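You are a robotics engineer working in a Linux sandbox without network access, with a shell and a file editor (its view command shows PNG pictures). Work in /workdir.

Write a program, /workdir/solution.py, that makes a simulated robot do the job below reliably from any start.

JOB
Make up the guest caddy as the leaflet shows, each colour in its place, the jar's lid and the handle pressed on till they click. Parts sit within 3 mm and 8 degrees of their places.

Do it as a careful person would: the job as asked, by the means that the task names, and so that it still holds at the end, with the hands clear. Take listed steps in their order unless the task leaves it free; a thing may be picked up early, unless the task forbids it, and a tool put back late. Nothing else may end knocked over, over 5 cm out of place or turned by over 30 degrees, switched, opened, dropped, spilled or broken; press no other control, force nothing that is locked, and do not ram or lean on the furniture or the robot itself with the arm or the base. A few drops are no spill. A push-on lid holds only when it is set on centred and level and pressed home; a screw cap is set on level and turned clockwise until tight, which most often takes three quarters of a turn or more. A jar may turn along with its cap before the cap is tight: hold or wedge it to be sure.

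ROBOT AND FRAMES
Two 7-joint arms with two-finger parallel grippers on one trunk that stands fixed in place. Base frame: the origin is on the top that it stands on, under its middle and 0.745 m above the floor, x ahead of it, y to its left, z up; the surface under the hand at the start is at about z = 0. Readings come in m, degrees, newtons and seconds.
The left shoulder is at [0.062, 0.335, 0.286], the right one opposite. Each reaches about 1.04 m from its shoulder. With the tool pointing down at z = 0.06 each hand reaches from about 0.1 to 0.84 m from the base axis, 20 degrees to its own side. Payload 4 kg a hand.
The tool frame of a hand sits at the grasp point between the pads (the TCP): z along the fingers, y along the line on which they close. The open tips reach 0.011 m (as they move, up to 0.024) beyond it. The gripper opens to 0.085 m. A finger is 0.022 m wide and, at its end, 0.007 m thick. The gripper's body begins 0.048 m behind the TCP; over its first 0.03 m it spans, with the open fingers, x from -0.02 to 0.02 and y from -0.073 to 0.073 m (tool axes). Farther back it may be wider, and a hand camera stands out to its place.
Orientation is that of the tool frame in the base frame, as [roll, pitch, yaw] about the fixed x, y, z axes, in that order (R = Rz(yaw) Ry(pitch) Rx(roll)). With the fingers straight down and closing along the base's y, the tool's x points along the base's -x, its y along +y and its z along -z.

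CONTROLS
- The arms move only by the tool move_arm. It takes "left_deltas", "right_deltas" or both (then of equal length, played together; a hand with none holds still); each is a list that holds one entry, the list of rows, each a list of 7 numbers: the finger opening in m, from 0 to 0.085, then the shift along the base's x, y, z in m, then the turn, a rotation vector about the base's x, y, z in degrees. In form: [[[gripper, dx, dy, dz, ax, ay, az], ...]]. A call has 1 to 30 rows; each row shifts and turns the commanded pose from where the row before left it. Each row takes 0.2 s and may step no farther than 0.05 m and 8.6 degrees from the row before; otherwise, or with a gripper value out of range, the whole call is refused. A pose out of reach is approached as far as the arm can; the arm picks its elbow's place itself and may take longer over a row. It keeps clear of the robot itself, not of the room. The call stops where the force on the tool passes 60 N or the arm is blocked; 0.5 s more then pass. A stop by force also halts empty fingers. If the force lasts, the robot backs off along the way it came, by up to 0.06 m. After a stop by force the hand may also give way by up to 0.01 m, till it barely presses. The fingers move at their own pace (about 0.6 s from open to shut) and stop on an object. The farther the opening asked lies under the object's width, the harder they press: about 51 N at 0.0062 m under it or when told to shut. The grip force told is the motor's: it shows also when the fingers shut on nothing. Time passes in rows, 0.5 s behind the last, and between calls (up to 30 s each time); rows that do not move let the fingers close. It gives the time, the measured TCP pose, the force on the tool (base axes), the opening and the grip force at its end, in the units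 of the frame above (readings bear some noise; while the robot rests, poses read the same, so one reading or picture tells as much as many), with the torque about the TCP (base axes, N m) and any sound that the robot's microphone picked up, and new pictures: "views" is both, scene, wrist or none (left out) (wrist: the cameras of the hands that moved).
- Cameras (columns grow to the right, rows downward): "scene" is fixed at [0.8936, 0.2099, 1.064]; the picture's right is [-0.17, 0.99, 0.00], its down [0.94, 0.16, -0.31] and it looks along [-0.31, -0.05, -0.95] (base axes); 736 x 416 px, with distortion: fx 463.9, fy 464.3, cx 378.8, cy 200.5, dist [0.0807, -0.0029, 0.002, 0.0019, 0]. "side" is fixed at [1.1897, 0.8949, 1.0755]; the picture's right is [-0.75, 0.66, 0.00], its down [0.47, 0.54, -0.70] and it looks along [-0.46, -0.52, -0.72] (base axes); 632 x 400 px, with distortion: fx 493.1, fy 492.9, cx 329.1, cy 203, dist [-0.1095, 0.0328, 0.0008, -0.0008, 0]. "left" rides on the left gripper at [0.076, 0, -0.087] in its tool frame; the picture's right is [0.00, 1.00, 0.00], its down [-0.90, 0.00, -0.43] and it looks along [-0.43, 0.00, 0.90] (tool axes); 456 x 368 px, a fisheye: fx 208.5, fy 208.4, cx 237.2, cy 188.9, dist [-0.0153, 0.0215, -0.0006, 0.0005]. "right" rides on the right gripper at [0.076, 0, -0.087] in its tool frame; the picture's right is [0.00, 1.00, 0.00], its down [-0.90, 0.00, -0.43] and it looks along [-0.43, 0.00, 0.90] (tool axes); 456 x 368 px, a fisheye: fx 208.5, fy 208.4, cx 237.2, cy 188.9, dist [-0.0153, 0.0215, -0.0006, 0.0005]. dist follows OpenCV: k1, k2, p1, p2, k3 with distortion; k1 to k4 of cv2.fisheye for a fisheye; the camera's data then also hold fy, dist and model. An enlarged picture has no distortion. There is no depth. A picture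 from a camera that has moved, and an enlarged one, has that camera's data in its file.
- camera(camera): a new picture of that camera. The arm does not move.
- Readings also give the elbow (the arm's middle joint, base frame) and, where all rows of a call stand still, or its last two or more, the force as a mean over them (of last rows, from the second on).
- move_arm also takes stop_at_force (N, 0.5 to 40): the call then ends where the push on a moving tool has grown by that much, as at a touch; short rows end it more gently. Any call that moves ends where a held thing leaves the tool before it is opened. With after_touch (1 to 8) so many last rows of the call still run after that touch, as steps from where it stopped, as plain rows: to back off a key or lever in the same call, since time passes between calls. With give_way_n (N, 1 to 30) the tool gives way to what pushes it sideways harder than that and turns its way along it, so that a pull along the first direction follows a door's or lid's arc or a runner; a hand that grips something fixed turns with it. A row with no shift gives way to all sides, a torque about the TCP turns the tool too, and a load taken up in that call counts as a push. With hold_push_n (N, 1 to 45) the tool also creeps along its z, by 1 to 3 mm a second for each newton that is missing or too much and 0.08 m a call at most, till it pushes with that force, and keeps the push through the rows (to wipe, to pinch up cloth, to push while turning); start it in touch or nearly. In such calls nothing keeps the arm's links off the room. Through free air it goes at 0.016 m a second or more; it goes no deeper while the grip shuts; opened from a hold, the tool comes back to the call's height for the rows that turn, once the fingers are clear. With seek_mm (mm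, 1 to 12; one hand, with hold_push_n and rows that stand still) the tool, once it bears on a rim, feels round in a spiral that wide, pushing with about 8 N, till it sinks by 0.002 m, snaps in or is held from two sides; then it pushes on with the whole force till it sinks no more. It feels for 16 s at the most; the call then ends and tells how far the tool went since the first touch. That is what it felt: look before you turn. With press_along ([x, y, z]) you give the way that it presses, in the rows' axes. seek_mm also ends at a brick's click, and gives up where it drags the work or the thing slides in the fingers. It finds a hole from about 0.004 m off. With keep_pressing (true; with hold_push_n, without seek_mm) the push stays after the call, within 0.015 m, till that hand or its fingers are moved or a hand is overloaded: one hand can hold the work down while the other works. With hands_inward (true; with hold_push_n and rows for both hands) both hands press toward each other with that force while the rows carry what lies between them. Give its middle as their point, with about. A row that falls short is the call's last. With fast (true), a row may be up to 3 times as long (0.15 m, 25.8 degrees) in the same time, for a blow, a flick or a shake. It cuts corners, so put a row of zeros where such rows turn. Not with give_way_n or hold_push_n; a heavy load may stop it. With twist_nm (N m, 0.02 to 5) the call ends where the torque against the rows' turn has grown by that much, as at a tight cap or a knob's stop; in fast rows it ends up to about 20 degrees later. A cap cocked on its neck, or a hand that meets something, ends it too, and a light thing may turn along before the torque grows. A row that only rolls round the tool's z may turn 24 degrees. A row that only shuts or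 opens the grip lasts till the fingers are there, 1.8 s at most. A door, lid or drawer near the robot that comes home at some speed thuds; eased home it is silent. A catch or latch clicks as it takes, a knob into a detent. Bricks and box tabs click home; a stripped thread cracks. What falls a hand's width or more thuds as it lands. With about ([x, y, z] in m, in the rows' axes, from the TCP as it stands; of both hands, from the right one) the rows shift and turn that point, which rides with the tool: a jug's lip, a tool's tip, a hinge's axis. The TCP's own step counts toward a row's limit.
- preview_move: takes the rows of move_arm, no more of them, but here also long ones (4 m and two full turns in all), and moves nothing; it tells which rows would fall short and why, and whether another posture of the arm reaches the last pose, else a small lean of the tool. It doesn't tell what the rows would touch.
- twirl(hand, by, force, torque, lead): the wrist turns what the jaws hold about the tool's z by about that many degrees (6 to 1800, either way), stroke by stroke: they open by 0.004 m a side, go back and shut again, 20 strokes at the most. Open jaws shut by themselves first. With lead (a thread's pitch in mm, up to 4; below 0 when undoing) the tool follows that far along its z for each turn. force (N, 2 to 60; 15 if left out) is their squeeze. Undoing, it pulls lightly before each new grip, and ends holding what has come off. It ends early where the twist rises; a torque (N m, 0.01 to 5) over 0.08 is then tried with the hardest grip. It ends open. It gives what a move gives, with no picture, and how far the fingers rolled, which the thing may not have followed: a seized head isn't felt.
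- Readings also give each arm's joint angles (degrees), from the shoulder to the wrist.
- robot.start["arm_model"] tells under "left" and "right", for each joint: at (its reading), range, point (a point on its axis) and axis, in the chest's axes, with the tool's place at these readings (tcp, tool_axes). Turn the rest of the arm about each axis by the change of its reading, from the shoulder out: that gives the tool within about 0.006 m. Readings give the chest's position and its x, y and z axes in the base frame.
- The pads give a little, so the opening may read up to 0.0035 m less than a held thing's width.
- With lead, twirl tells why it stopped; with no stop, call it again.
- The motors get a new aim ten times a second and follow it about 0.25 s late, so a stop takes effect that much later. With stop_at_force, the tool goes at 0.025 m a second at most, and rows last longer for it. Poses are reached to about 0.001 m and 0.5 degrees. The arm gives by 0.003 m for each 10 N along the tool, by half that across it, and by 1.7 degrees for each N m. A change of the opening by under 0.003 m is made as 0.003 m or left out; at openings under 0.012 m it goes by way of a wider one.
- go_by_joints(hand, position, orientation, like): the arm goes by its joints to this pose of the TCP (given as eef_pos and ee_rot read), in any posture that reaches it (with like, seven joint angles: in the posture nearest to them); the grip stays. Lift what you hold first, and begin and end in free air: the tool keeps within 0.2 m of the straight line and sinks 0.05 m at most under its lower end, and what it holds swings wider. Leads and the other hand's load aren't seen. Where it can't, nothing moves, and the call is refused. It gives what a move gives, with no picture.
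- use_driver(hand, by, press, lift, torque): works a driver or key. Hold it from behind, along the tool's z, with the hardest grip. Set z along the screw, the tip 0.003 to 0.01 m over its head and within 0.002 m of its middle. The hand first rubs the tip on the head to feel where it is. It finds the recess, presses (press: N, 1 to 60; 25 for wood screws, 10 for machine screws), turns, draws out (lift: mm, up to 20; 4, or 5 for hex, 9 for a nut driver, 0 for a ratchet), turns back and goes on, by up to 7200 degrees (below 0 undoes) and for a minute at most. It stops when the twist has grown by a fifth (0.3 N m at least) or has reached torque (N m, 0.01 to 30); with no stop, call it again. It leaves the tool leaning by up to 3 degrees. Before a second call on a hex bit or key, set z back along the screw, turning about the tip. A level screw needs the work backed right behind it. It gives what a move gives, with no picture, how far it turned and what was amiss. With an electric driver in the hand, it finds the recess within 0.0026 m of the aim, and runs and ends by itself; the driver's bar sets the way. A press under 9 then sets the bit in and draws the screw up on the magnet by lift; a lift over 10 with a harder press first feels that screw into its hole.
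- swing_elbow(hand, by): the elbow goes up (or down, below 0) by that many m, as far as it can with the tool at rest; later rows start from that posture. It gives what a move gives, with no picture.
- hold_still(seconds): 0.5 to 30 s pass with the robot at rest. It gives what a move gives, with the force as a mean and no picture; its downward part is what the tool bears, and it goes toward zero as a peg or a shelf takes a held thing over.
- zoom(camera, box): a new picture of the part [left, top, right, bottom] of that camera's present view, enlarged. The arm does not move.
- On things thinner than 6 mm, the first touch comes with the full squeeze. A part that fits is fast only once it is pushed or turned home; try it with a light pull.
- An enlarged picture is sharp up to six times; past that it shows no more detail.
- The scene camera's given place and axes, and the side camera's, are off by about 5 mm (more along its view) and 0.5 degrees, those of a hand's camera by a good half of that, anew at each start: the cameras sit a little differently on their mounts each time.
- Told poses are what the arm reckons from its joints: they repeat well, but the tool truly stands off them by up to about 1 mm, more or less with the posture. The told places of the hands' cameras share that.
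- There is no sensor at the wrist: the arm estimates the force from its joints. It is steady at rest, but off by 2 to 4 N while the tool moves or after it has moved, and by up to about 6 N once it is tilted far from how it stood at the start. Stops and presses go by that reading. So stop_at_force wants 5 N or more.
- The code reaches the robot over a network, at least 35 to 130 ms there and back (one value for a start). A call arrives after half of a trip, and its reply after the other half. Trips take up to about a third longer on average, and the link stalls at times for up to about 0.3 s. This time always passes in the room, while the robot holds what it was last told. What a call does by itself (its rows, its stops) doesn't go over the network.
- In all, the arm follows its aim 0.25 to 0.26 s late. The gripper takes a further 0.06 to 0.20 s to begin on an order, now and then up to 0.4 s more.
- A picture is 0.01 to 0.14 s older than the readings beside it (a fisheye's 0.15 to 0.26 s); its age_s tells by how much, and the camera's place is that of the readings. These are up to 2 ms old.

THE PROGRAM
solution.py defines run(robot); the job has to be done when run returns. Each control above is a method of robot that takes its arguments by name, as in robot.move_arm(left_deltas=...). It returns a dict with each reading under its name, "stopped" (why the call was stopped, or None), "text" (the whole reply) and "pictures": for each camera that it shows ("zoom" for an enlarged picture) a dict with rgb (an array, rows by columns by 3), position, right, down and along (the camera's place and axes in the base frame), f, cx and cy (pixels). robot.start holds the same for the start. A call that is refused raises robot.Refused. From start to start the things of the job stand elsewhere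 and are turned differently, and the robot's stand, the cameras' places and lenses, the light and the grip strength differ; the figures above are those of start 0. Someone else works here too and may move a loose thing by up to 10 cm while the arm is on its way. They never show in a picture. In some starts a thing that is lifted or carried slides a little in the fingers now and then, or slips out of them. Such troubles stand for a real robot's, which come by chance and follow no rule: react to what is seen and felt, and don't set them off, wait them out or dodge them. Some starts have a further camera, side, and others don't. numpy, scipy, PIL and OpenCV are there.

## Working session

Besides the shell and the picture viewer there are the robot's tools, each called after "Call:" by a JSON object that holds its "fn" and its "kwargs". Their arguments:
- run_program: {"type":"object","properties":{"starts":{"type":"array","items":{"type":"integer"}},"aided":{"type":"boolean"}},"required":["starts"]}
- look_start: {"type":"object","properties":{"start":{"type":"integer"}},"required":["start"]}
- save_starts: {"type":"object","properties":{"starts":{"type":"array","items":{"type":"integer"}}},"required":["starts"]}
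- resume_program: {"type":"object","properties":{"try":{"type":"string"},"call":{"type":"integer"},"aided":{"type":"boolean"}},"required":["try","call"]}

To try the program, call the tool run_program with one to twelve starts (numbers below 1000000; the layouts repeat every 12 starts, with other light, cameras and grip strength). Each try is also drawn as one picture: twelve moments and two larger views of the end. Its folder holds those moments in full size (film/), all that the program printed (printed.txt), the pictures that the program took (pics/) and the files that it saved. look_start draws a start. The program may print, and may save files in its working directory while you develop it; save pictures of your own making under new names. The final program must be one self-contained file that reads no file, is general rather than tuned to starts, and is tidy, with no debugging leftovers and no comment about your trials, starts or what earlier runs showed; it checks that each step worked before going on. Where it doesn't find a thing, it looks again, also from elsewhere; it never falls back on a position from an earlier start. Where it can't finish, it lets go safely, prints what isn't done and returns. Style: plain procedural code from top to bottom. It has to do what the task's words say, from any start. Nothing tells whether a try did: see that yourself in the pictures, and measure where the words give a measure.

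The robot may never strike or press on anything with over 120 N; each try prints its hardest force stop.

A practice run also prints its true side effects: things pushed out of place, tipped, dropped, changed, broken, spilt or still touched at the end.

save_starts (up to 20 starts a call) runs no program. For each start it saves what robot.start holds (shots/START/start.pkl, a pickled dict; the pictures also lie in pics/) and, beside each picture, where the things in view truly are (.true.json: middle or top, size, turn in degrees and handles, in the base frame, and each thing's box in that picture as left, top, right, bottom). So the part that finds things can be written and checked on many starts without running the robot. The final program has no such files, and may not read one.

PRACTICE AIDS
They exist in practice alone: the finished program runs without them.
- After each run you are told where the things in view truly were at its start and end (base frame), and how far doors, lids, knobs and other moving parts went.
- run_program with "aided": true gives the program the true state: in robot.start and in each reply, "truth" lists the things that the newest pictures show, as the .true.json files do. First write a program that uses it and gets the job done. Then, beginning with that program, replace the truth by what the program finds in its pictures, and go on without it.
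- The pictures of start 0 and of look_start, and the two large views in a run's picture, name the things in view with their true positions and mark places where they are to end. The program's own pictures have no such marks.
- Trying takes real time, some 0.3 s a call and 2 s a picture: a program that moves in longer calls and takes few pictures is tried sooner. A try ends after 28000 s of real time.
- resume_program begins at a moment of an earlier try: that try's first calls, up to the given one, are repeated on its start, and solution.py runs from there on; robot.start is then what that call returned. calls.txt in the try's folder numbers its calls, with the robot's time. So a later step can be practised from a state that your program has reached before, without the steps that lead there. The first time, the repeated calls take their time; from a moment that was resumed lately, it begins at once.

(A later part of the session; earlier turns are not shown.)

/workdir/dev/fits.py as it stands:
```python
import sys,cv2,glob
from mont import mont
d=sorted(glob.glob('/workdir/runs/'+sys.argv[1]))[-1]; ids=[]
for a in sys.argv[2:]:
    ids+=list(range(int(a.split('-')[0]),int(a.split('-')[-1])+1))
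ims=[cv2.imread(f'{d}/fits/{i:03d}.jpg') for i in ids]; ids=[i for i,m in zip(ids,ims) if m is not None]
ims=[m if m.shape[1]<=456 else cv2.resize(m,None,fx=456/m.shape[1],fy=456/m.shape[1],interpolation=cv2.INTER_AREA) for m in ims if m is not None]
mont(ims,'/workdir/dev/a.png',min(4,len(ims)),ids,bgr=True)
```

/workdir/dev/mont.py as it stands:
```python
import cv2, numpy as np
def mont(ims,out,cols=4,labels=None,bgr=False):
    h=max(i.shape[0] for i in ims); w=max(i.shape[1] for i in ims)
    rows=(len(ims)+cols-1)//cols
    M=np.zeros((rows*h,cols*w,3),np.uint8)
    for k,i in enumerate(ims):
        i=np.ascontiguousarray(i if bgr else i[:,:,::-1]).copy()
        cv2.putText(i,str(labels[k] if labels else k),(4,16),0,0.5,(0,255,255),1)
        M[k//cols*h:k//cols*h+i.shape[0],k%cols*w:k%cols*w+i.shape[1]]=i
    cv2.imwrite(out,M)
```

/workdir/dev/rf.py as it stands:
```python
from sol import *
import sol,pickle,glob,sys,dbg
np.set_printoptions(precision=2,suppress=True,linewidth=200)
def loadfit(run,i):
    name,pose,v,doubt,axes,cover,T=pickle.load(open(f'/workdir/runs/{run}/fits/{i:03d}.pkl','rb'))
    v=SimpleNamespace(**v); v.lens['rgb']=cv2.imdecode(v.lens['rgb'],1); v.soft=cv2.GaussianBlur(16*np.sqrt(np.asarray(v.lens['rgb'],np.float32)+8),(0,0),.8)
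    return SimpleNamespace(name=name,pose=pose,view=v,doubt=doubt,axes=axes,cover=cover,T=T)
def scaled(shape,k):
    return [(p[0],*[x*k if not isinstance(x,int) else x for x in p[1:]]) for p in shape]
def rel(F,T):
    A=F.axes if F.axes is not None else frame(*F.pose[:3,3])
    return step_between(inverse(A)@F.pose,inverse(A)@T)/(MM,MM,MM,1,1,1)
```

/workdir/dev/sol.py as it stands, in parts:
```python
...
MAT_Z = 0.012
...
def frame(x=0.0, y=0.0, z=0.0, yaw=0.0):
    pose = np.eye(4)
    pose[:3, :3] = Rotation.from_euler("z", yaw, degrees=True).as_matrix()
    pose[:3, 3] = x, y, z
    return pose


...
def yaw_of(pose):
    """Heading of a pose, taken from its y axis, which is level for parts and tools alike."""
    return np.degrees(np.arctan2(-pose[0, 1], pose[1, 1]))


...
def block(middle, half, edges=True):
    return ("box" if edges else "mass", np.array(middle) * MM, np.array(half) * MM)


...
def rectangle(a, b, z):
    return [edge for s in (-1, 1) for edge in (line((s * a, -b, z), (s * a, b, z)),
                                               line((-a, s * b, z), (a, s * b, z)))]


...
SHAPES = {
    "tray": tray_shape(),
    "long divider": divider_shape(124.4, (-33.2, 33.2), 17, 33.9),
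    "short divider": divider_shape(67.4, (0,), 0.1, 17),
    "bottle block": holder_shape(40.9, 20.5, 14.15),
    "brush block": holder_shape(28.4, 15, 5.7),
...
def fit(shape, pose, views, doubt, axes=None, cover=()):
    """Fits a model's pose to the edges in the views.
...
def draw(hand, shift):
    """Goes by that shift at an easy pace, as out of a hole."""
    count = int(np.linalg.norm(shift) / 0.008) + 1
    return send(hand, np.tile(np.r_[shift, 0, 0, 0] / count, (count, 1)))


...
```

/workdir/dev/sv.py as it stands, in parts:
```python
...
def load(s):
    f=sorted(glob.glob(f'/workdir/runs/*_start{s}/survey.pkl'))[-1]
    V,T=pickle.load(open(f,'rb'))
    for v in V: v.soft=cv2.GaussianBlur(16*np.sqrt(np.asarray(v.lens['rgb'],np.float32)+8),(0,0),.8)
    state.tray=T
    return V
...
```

```bash
cd /workdir/dev; head -30 ../runs/025_start20/log.txt | cut -c1-150; cat ld.py; cat > t1.py <<'E'
import pickle,glob,numpy as np
from scipy.spatial.transform import Rotation as R
np.set_printoptions(precision=2,suppress=True,linewidth=200)
for d in sorted(glob.glob('/workdir/runs/025_*')+glob.glob('/workdir/runs/019_*')):
    f=sorted(glob.glob(d+'/state_00*'))
    if not f: continue
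    s=pickle.load(open(f[0],'rb'))
    print(d[-11:],*[np.r_[s['mount'][h][:3,3]*1000,R.from_matrix(s['mount'][h][:3,:3]).as_rotvec(degrees=True)] for h in ('left','right')], s['tray'][:2,3]*1000)
E
python3 t1.py; python3 fits.py 025_start20 2-5 10-13
```

```text
[6]    fit 1 see_tray tray 0.95 [-5.24  1.96 -5.25  0.34 -0.07  2.84]
[25]    fit 2 true_hand_camera tray 0.94 [  6.99 -17.92   2.49  -0.18   0.08  -0.24]
[25]    fit 3 true_hand_camera tray 0.75 [ 5.49 -8.93  2.33  0.11  0.07 -0.22]
[25]    fit 4 true_hand_camera tray 0.72 [ 5.45 -8.97  2.74  0.2  -0.01 -0.24]
[25]    fit 5 true_hand_camera tray 0.95 [  6.48 -16.69   2.6    0.04  -0.05  -0.23]
[25]    fit 6 true_hand_camera tray 0.94 [ 3.96 -0.65  0.38 -0.06  0.04  0.  ]
[25]    fit 7 true_hand_camera tray 0.74 [ 0.26  0.18 -0.22  0.04  0.01  0.04]
[25]    fit 8 true_hand_camera tray 0.93 [-0.66 -4.27 -0.22 -0.07  0.03  0.03]
[25]    fit 9 true_hand_camera tray 0.93 [-2.13 -0.48  0.1   0.11  0.03  0.02]
[25]    fit 10 true_hand_camera tray 0.89 [ 4.23 -0.8  -0.38 -0.27  0.08  0.11]
[25]    fit 11 true_hand_camera tray 0.78 [-0.48  0.88 -1.26  0.05  0.07  0.02]
[25]    fit 12 true_hand_camera tray 0.93 [ 0.55 -1.3  -1.21  0.05  0.04 -0.03]
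[25]    fit 13 true_hand_camera tray 0.92 [-0.17  0.31 -0.43  0.07 -0.09  0.02]
[46]    fit 14 true_hand_camera tray 0.88 [ 5.65 -3.58  2.21  0.09  0.   -3.53]
[46]    fit 15 true_hand_camera tray 0.84 [ 4.69 -7.13  2.13 -0.11  0.03 -3.47]
[46]    fit 16 true_hand_camera tray 0.85 [ 0.48 -7.17  2.33 -0.12 -0.06 -3.33]
[46]    fit 17 true_hand_camera tray 0.87 [ 2.02 -1.95  2.33  0.04  0.05 -3.51]
[46]    fit 18 true_hand_camera tray 0.9 [ 0.09 -0.42 -0.16  0.01  0.02 -0.12]
[46]    fit 19 true_hand_camera tray 0.84 [-0.    0.39 -0.23 -0.04  0.01 -0.1 ]
[46]    fit 20 true_hand_camera tray 0.84 [-0.2  -0.33 -0.09 -0.01  0.   -0.08]
[46]    fit 21 true_hand_camera tray 0.89 [-0.04  0.26 -0.14 -0.    0.01 -0.12]
[46]    fit 22 true_hand_camera tray 0.89 [ 0.07 -0.35 -0.18  0.    0.01 -0.02]
[46]    fit 23 true_hand_camera tray 0.84 [ 0.02  0.33 -0.31 -0.02  0.01 -0.01]
[46]    fit 24 true_hand_camera tray 0.83 [-0.16 -0.22 -0.11 -0.01  0.01 -0.01]
[46]    fit 25 true_hand_camera tray 0.89 [-0.06  0.24 -0.18 -0.    0.01 -0.02]
[52]    fit 26 see_tray tray 0.96 [-5.28 16.55 -5.17  0.31 -0.08 -0.11]
[56]     search handle 0.8057 0.9034 [-122.47   -0.26    0.39    0.16    0.22   -0.45]
[56] found handle 0.9284 [-122.47   -0.26    0.39]
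[57]     search long divider 0.872 0.9531 [124.47  -0.33   0.7    0.03   0.27  -0.03]
[57] found long divider 0.9781 [124.47  -0.33   0.7 ]
from sol import *
import sol,pickle,glob,sys,json,dbg,time
np.set_printoptions(precision=2,suppress=True,linewidth=200)
sol.note=lambda *a:print(*a)
def load_state(run,k):
    f=glob.glob(f'/workdir/runs/{run}/state_{k:02d}_*.pkl')[0]
    vars(state).update(pickle.load(open(f,'rb'))); state.now=pickle.load(open(f'/workdir/runs/{run}/first.pkl','rb'))
    for a,b in zip(state.parts,list_parts()):
        for k,v in vars(b).items(): vars(a).setdefault(k,v)
    return {p.name:p for p in state.parts}
def load_view(run,name,camera,width=0.085):
    pic=json.load(open(f'/workdir/runs/{run}/pics/{name}.json')); pic['rgb']=cv2.imread(f'/workdir/runs/{run}/pics/{name}.png')[:,:,::-1].copy()
    v=make_view(camera,pic)
    v.hands=[(gripper_shape(width),v.told@inverse(state.seat[camera]),camera)] if camera in HANDS else []
    return v
def tp(P): return step_between(np.eye(4),inverse(state.tray)@P)/(MM,MM,MM,1,1,1)
def load_round(run,k,tag='round'):
    st,name,V,rest=pickle.load(open(f'/workdir/runs/{run}/{tag}_{k}.pkl','rb'))
    vars(state).update(st); state.now=pickle.load(open(f'/workdir/runs/{run}/first.pkl','rb')); views=[]
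    for v in V:
        v=SimpleNamespace(**v); v.lens['rgb']=cv2.imdecode(v.lens['rgb'],1); v.soft=cv2.GaussianBlur(16*np.sqrt(np.asarray(v.lens['rgb'],np.float32)+8),(0,0),.8); views.append(v)
    return next(p for p in state.parts if p.name==name),views,rest
def pt(six): return state.tray@stepped(np.eye(4),np.array(six)*(MM,MM,MM,1,1,1))
019_start12 [-1.66 -2.5  -4.23 -0.15 -0.03  0.  ] [ 0.11 -3.39  1.86 -0.08 -0.2   0.15] [545.08 209.88]
019_start13 [ 2.97  2.9  -1.74 -0.34 -0.09 -0.11] [-0.12 -1.76  1.39 -0.16 -0.26 -0.16] [545.26 208.63]
019_start14 [ 0.19  0.06  1.86  0.02  0.09 -0.18] [ 0.18  0.36  2.28 -0.09  0.19  0.21] [462.79  44.76]
019_start15 [-0.52 -3.26 -2.37  0.04 -0.15 -0.09] [-0.08 -2.    5.22 -0.16 -0.44 -0.15] [545.45 210.43]
019_start16 [ 1.62 -0.43 -0.01 -0.02  0.07  0.05] [-0.73  1.37 -2.48  0.04 -0.25 -0.08] [544.28 209.11]
019_start17 [-2.25  0.82 -6.49 -0.21 -0.07  0.17] [-0.03 -2.   -2.84 -0.33  0.16 -0.04] [498.03  12.47]
019_start18 [-0.57 -1.59 -3.6  -0.1  -0.08 -0.1 ] [ 2.09  0.97  6.3  -0.05  0.01  0.02] [462.16  45.15]
019_start19 [-1.82 -2.51  1.48 -0.06 -0.03  0.11] [ 3.99 -1.07  2.95  0.02 -0.07 -0.15] [546.75 210.2 ]
019_start20 [-2.7  -1.27  2.44 -0.07 -0.04 -0.12] [-1.24 -0.07  4.53 -0.15  1.19 -3.87] [545.14 210.8 ]
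019_start21 [-0.69 -2.22 -3.84 -0.    0.04 -0.08] [-0.41 -0.85  7.04  0.01  0.22 -0.01] [545.34 210.41]
019_start22 [ 2.02 -4.07 -1.21 -0.12  0.   -0.01] [ 2.58 -1.78 -0.36 -0.16 -0.29 -0.24] [545.67 209.36]
019_start23 [-2.3  -0.41  3.16  0.21  0.13 -0.18] [ 0.31  3.69 -0.21  0.07  0.08 -0.12] [545.83 209.13]
025_start15 [-0.73 -2.97 -2.42  0.07 -0.13 -0.07] [-0.01 -1.84  5.25 -0.15 -0.46 -0.03] [545.47 210.31]
025_start16 [ 1.79 -0.51  0.08 -0.03  0.02  0.09] [-0.8   1.22 -2.61  0.01 -0.22 -0.12] [544.39 209.1 ]
025_start17 [-2.77  1.28 -6.26 -0.13 -0.02  0.38] [ 0.14 -2.07 -2.65 -0.33  0.16 -0.18] [498.11  12.39]
025_start18 [-0.56 -1.45 -3.43 -0.06 -0.1  -0.01] [ 2.46  0.82  6.07 -0.11 -0.07 -0.07] [462.16  45.15]
025_start19 [-1.51 -2.52  1.37 -0.06 -0.07  0.03] [ 3.72 -0.48  3.1   0.12 -0.06  0.05] [546.79 210.26]
025_start20 [-2.72 -1.55  2.43 -0.11 -0.01 -0.13] [-0.69 -0.48  4.63 -0.16  1.09 -3.81] [545.12 210.75]
```

View /workdir/dev/a.png

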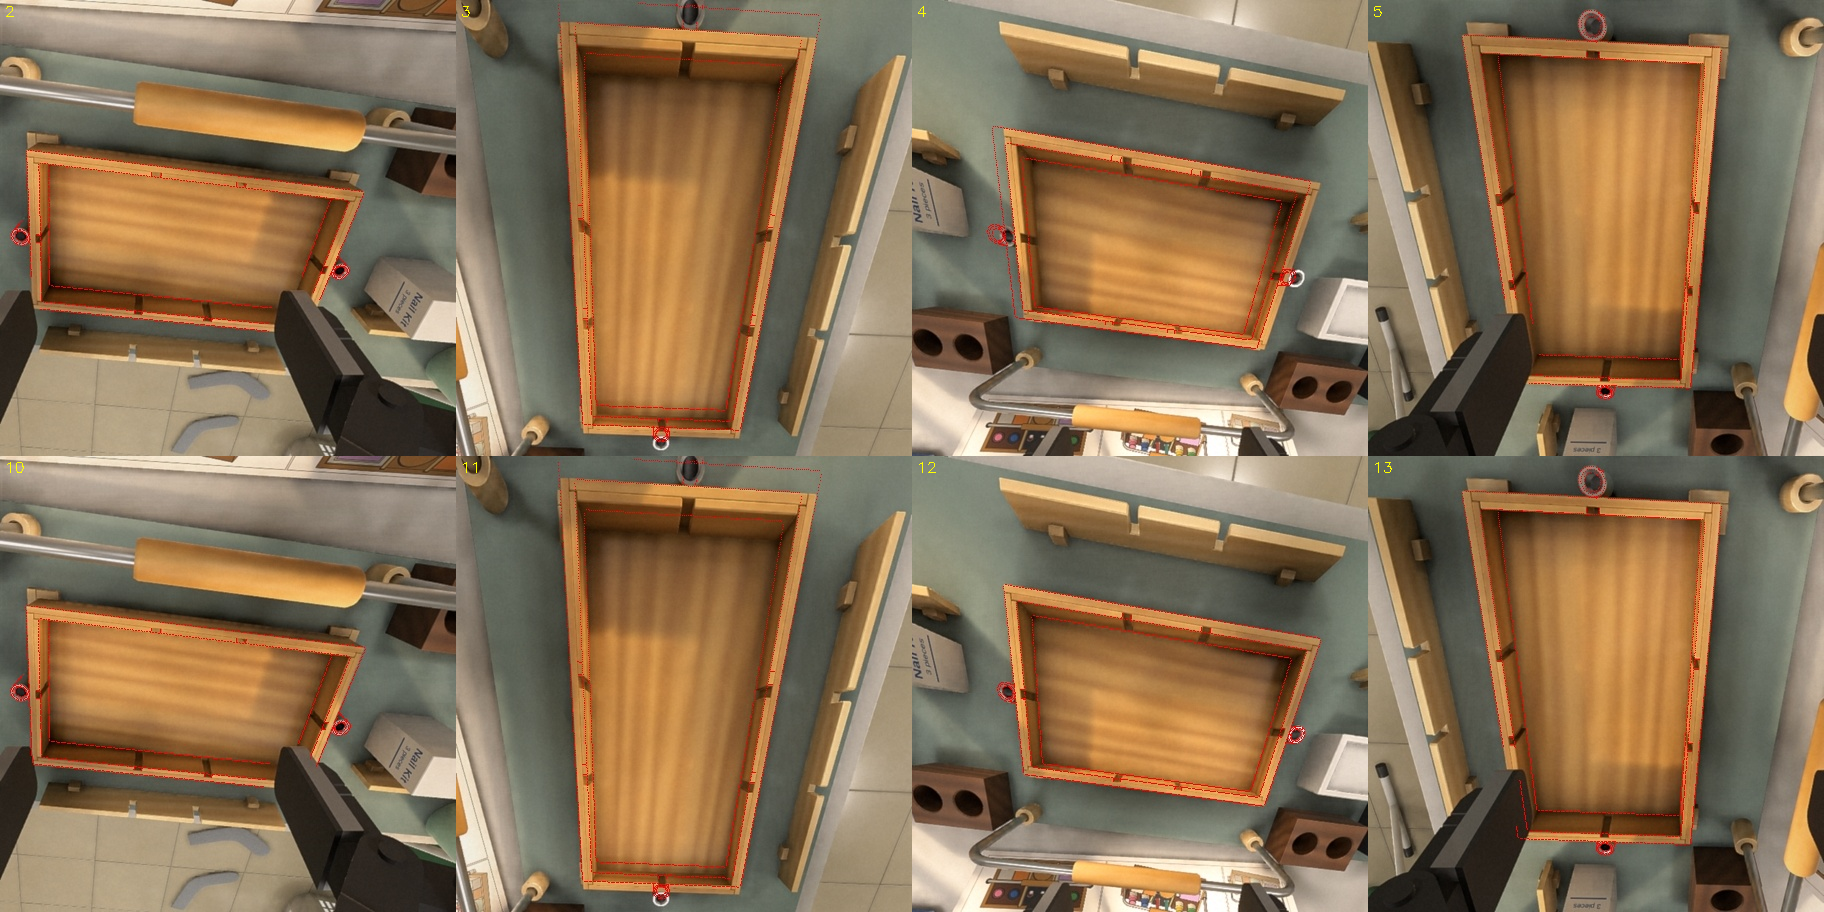

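```bash
cd /workdir/runs; for d in 025_* ; do echo $d; grep -h "PLACE jar\|measure_host jar\|PLACE .*brush T\|PLACE handle" $d/log.txt | cut -c1-150; done; cd ../dev; cat > t2.py <<'E'
from rf import *
ims=[]
for run,i in (('025_start16',59),('025_start17',59),('025_start19',74),('025_start20',61),('025_start15',65)):
    F=loadfit(run,i)
    best=[]
    for c in (0,0.5,1,1.5):
      for a,b in ((23,34),(23.5,34.5),(24,35),(24.5,35.5),(22.5,33.5)):
        sh=[block((0,0,22-c/2),(28.9,40.9,21.9-c/2))]+rectangle(a,b,43.9)+(rectangle(28.9-c,40.9-c,43.9) if c else [])
        T,s=fit(sh,F.T,[F.view],(2,2,2,1,1,1),cover=F.cover)
        best.append((round(s,2),c,a,rel(F,T)[:3]))
    print(run,sorted(best,key=lambda t:-t[0])[:4])
    ims.append(dbg.draw(sol,F.view,[(SHAPES['dish'],F.T)],3)[350:1100,150:1300])
from mont import mont
mont(ims[:2],'a.png',1)
E
python3 t2.py
```

```text
025_start15
[528] PLACE teal toothbrush True [ 1.24 -0.45 -0.16] in tray [-31.1  -14.87   5.26]
[554] PLACE red toothbrush True [ 0.7  -0.02 -0.29] in tray [-31.68  15.64   5.28]
[581] PLACE jar True [1.38 0.18 0.06] in tray [35.13  0.18  5.56]
[661]    fit 119 measure_host jar 0.89 [-0.52 -0.46  0.38  0.07 -0.02 -0.  ]
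[682] PLACE jar's lid True [-0.38  0.35 -0.24] in tray [34.21  0.09 57.94]
[785] PLACE handle True [-0.23 -0.15 -0.9 ] in tray [-0.23 -0.15  7.1 ]
025_start16
025_start17
[458] PLACE teal toothbrush True [0.74 0.17 0.73] in tray [-33.28 -14.41   6.22]
[490] PLACE red toothbrush True [ 0.89 -0.22  1.32] in tray [-33.3   15.68   7.01]
[516] PLACE jar True [ 1.2  -0.42  0.05] in tray [34.89  0.55  5.55]
[592]    fit 106 measure_host jar 0.89 [ 0.22  0.42  0.1  -0.01 -0.01 -0.  ]
[613] PLACE jar's lid True [-0.4   0.05 -0.14] in tray [34.78  0.75 57.76]
[732] PLACE handle True [-0.62  0.34 -0.26] in tray [-0.68 -0.2   7.74]
025_start18
025_start19
[620] PLACE teal toothbrush True [-0.47  0.19  0.41] in tray [-32.91 -13.39   5.83]
[657] PLACE red toothbrush True [-0.56  0.07 -0.46] in tray [-34.69  16.66   5.45]
[687] PLACE jar True [ 1.11 -1.66 -0.35] in tray [34.86 -1.66  5.16]
[769]    fit 150 measure_host jar 0.87 [-0.39 -0.07  0.37  0.03 -0.04 -0.  ]
[792] PLACE jar's lid True [ 0.21 -0.63  1.08] in tray [34.68 -2.32 59.25]
[899] PLACE handle True [-0.06  0.3  -2.04] in tray [-0.06  0.3   5.96]
025_start20
[1135] PLACE teal toothbrush True [-0.11  0.36 -0.8 ] in tray [-32.8  -13.83   4.83]
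[1167] PLACE red toothbrush True [-0.16  0.96  0.73] in tray [-32.45  16.76   5.91]
[1197] PLACE jar True [ 0.25  0.65 -0.22] in tray [34.    0.65  5.28]
[1281]    fit 287 measure_host jar 0.87 [-0.25 -0.08  0.39  0.01 -0.04  0.  ]
[1302] PLACE jar's lid True [-0.   -0.41  0.94] in tray [33.71  0.22 59.14]
[1416] PLACE handle True [ 1.36 -1.49  0.36] in tray [ 1.37 -1.49  8.36]
025_start16 [(np.float64(0.82), 0, 22.5, array([-0.04,  0.23, -2.69])), (np.float64(0.79), 1, 24, array([ 0.34, -0.27, -1.6 ])), (np.float64(0.78), 0, 24.5, array([ 0.  , -0.18, -2.66])), (np.float64(0.77), 0, 23.5, array([ 0.17, -0.06, -1.65]))]
025_start17 [(np.float64(0.87), 0, 23, array([ 0.1 , -0.12, -2.07])), (np.float64(0.86), 0.5, 23, array([ 0.18, -0.32, -1.6 ])), (np.float64(0.84), 0, 23.5, array([-0.17, -0.02, -2.76])), (np.float64(0.78), 0, 24, array([ 0.09,  0.16, -2.49]))]
025_start19 [(np.float64(0.82), 0, 23, array([ 0.22,  0.06, -1.6 ])), (np.float64(0.78), 1, 23.5, array([ 0.26,  0.37, -0.9 ])), (np.float64(0.77), 1.5, 23.5, array([ 0.3 ,  0.31, -0.39])), (np.float64(0.76), 0, 23.5, array([ 0.12,  0.16, -1.22]))]
025_start20 [(np.float64(0.84), 0, 23, array([ 0.2 ,  0.11, -1.78])), (np.float64(0.78), 0.5, 23, array([ 0.8 ,  0.17, -0.96])), (np.float64(0.74), 0, 23.5, array([ 0.12,  0.18, -1.82])), (np.float64(0.72), 0, 24, array([-0.05,  0.28, -2.26]))]
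025_start15 [(np.float64(0.93), 0, 23, array([-0.02, -0.16, -1.89])), (np.float64(0.9), 0, 23.5, array([ 0.02,  0.09, -2.47])), (np.float64(0.87), 0.5, 23, array([ 0.04, -0.5 , -1.17])), (np.float64(0.74), 1.5, 23, array([-0.02, -0.26, -0.53]))]
```

View /workdir/dev/a.png

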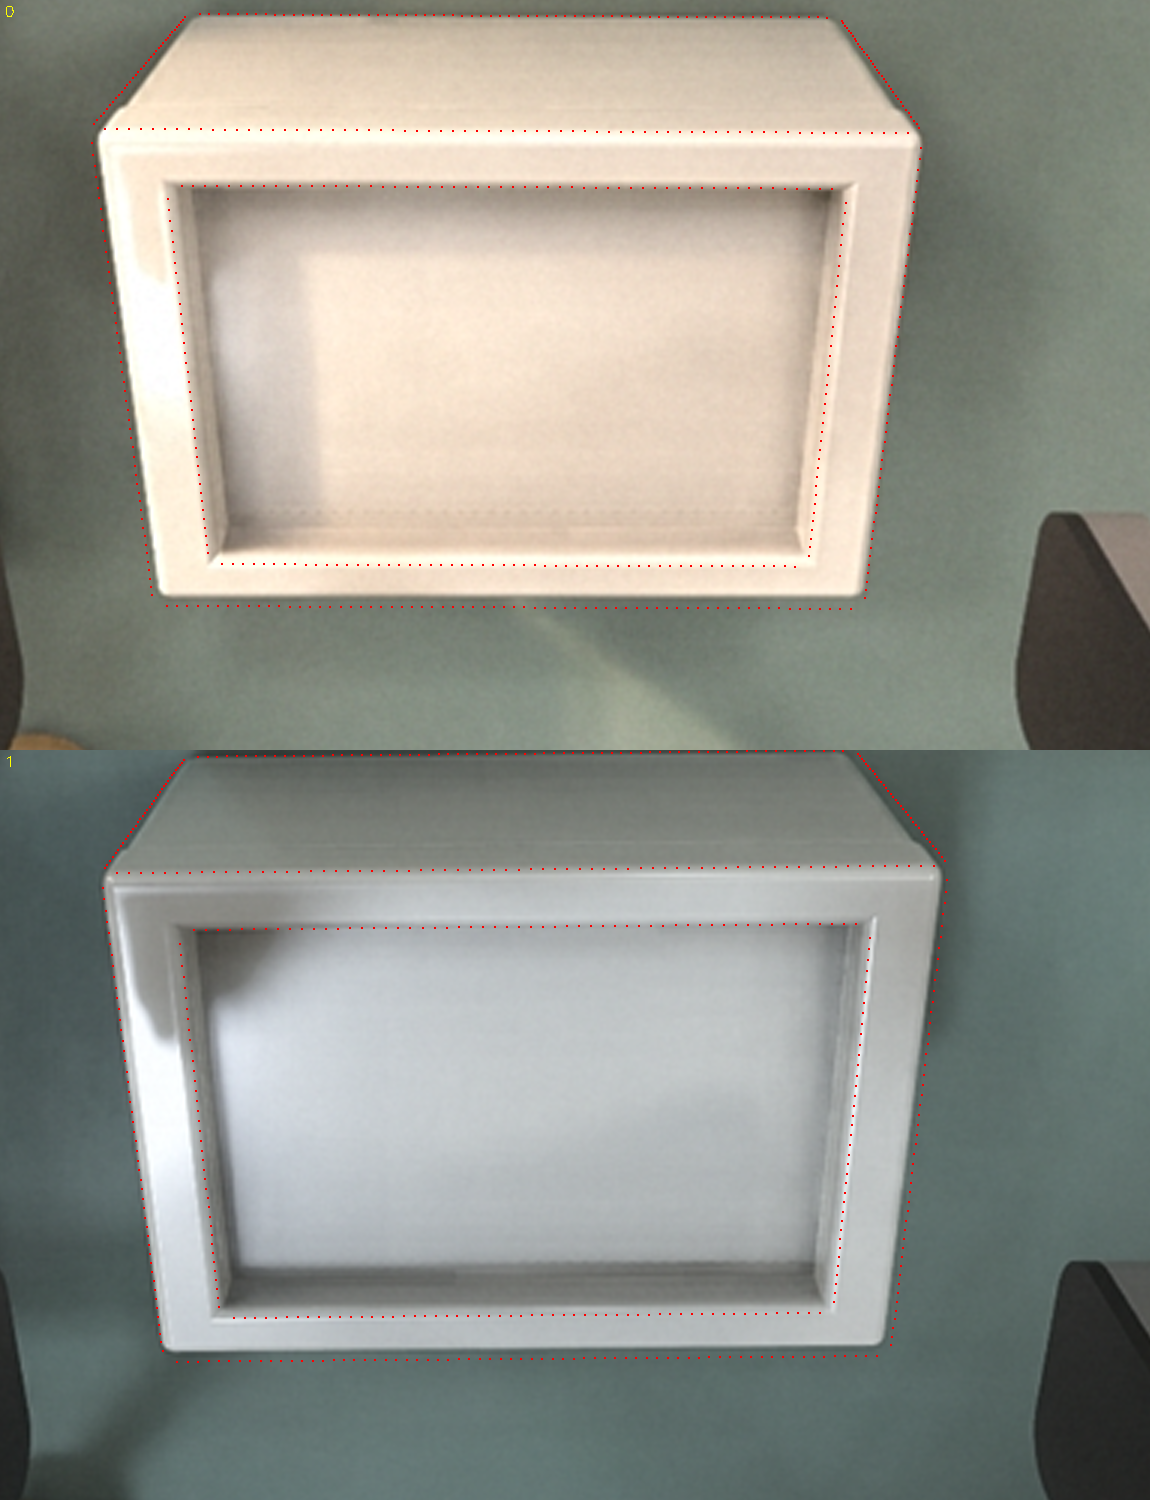

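```bash
cd /workdir/dev; cat > t2.py <<'E'
from rf import *
import re,os
def collect(name,whos=('grip',),runs='025_*'):
    out=[]
    for d in sorted(glob.glob('/workdir/runs/'+runs)):
        seen=set()
        for l in open(d+'/log.txt'):
            m=re.match(r'\[(\d+)\]\s+fit (\d+) (\w+) '+name+r' ([\d.]+) ',l)
            if m and m[3] in whos and m[1] not in seen:
                seen.add(m[1]); out.append(loadfit(os.path.basename(d),int(m[2])))
    return out
def tune(make,p,Fs,ground,steps=(0.6,0.3)):
    def score(p):
        sh=make(*p); ss=[]
        for F in Fs:
            T=frame(*F.T[:2,3],ground,yaw_of(F.T))
            ss.append(fit(sh,T,[F.view],(0.69,0.69,0.25,0.1,0.1,0.5),cover=F.cover)[1])
        return np.mean(ss),np.array(ss)
    p=np.array(p,float); best=score(p); print(p,best)
    for st in steps:
      for rep in range(2):
        for k in range(len(p)):
            for s in (-st,st):
                q=p.copy(); q[k]+=s; sc=score(q)
                if sc[0]>best[0]+0.002: p,best=q,sc
      print(p,best)
if __name__=='__main__':
    Fs=collect('dish')
    tune(lambda a,b,h,l,c,d,e:[block((0,0,(h+l)/2),(a,b,(h-l)/2))]+rectangle(c,d,e),(28.5,40.5,43.2,0.3,23,34,43.2),Fs,MAT_Z)
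E
timeout 550 python3 -u t2.py
```

```text
[28.5 40.5 43.2  0.3 23.  34.  43.2] (np.float64(0.8153153153153153), array([0.98, 0.67, 0.88, 0.73, 0.83, 0.8 ]))
[28.5 40.5 43.2  0.9 23.  34.6 43.2] (np.float64(0.8366965620328849), array([0.86, 0.56, 0.91, 0.86, 0.93, 0.9 ]))
[28.5 40.5 43.5  0.9 23.  34.3 43.2] (np.float64(0.8697447447447447), array([0.98, 0.61, 0.94, 0.86, 0.91, 0.92]))
```

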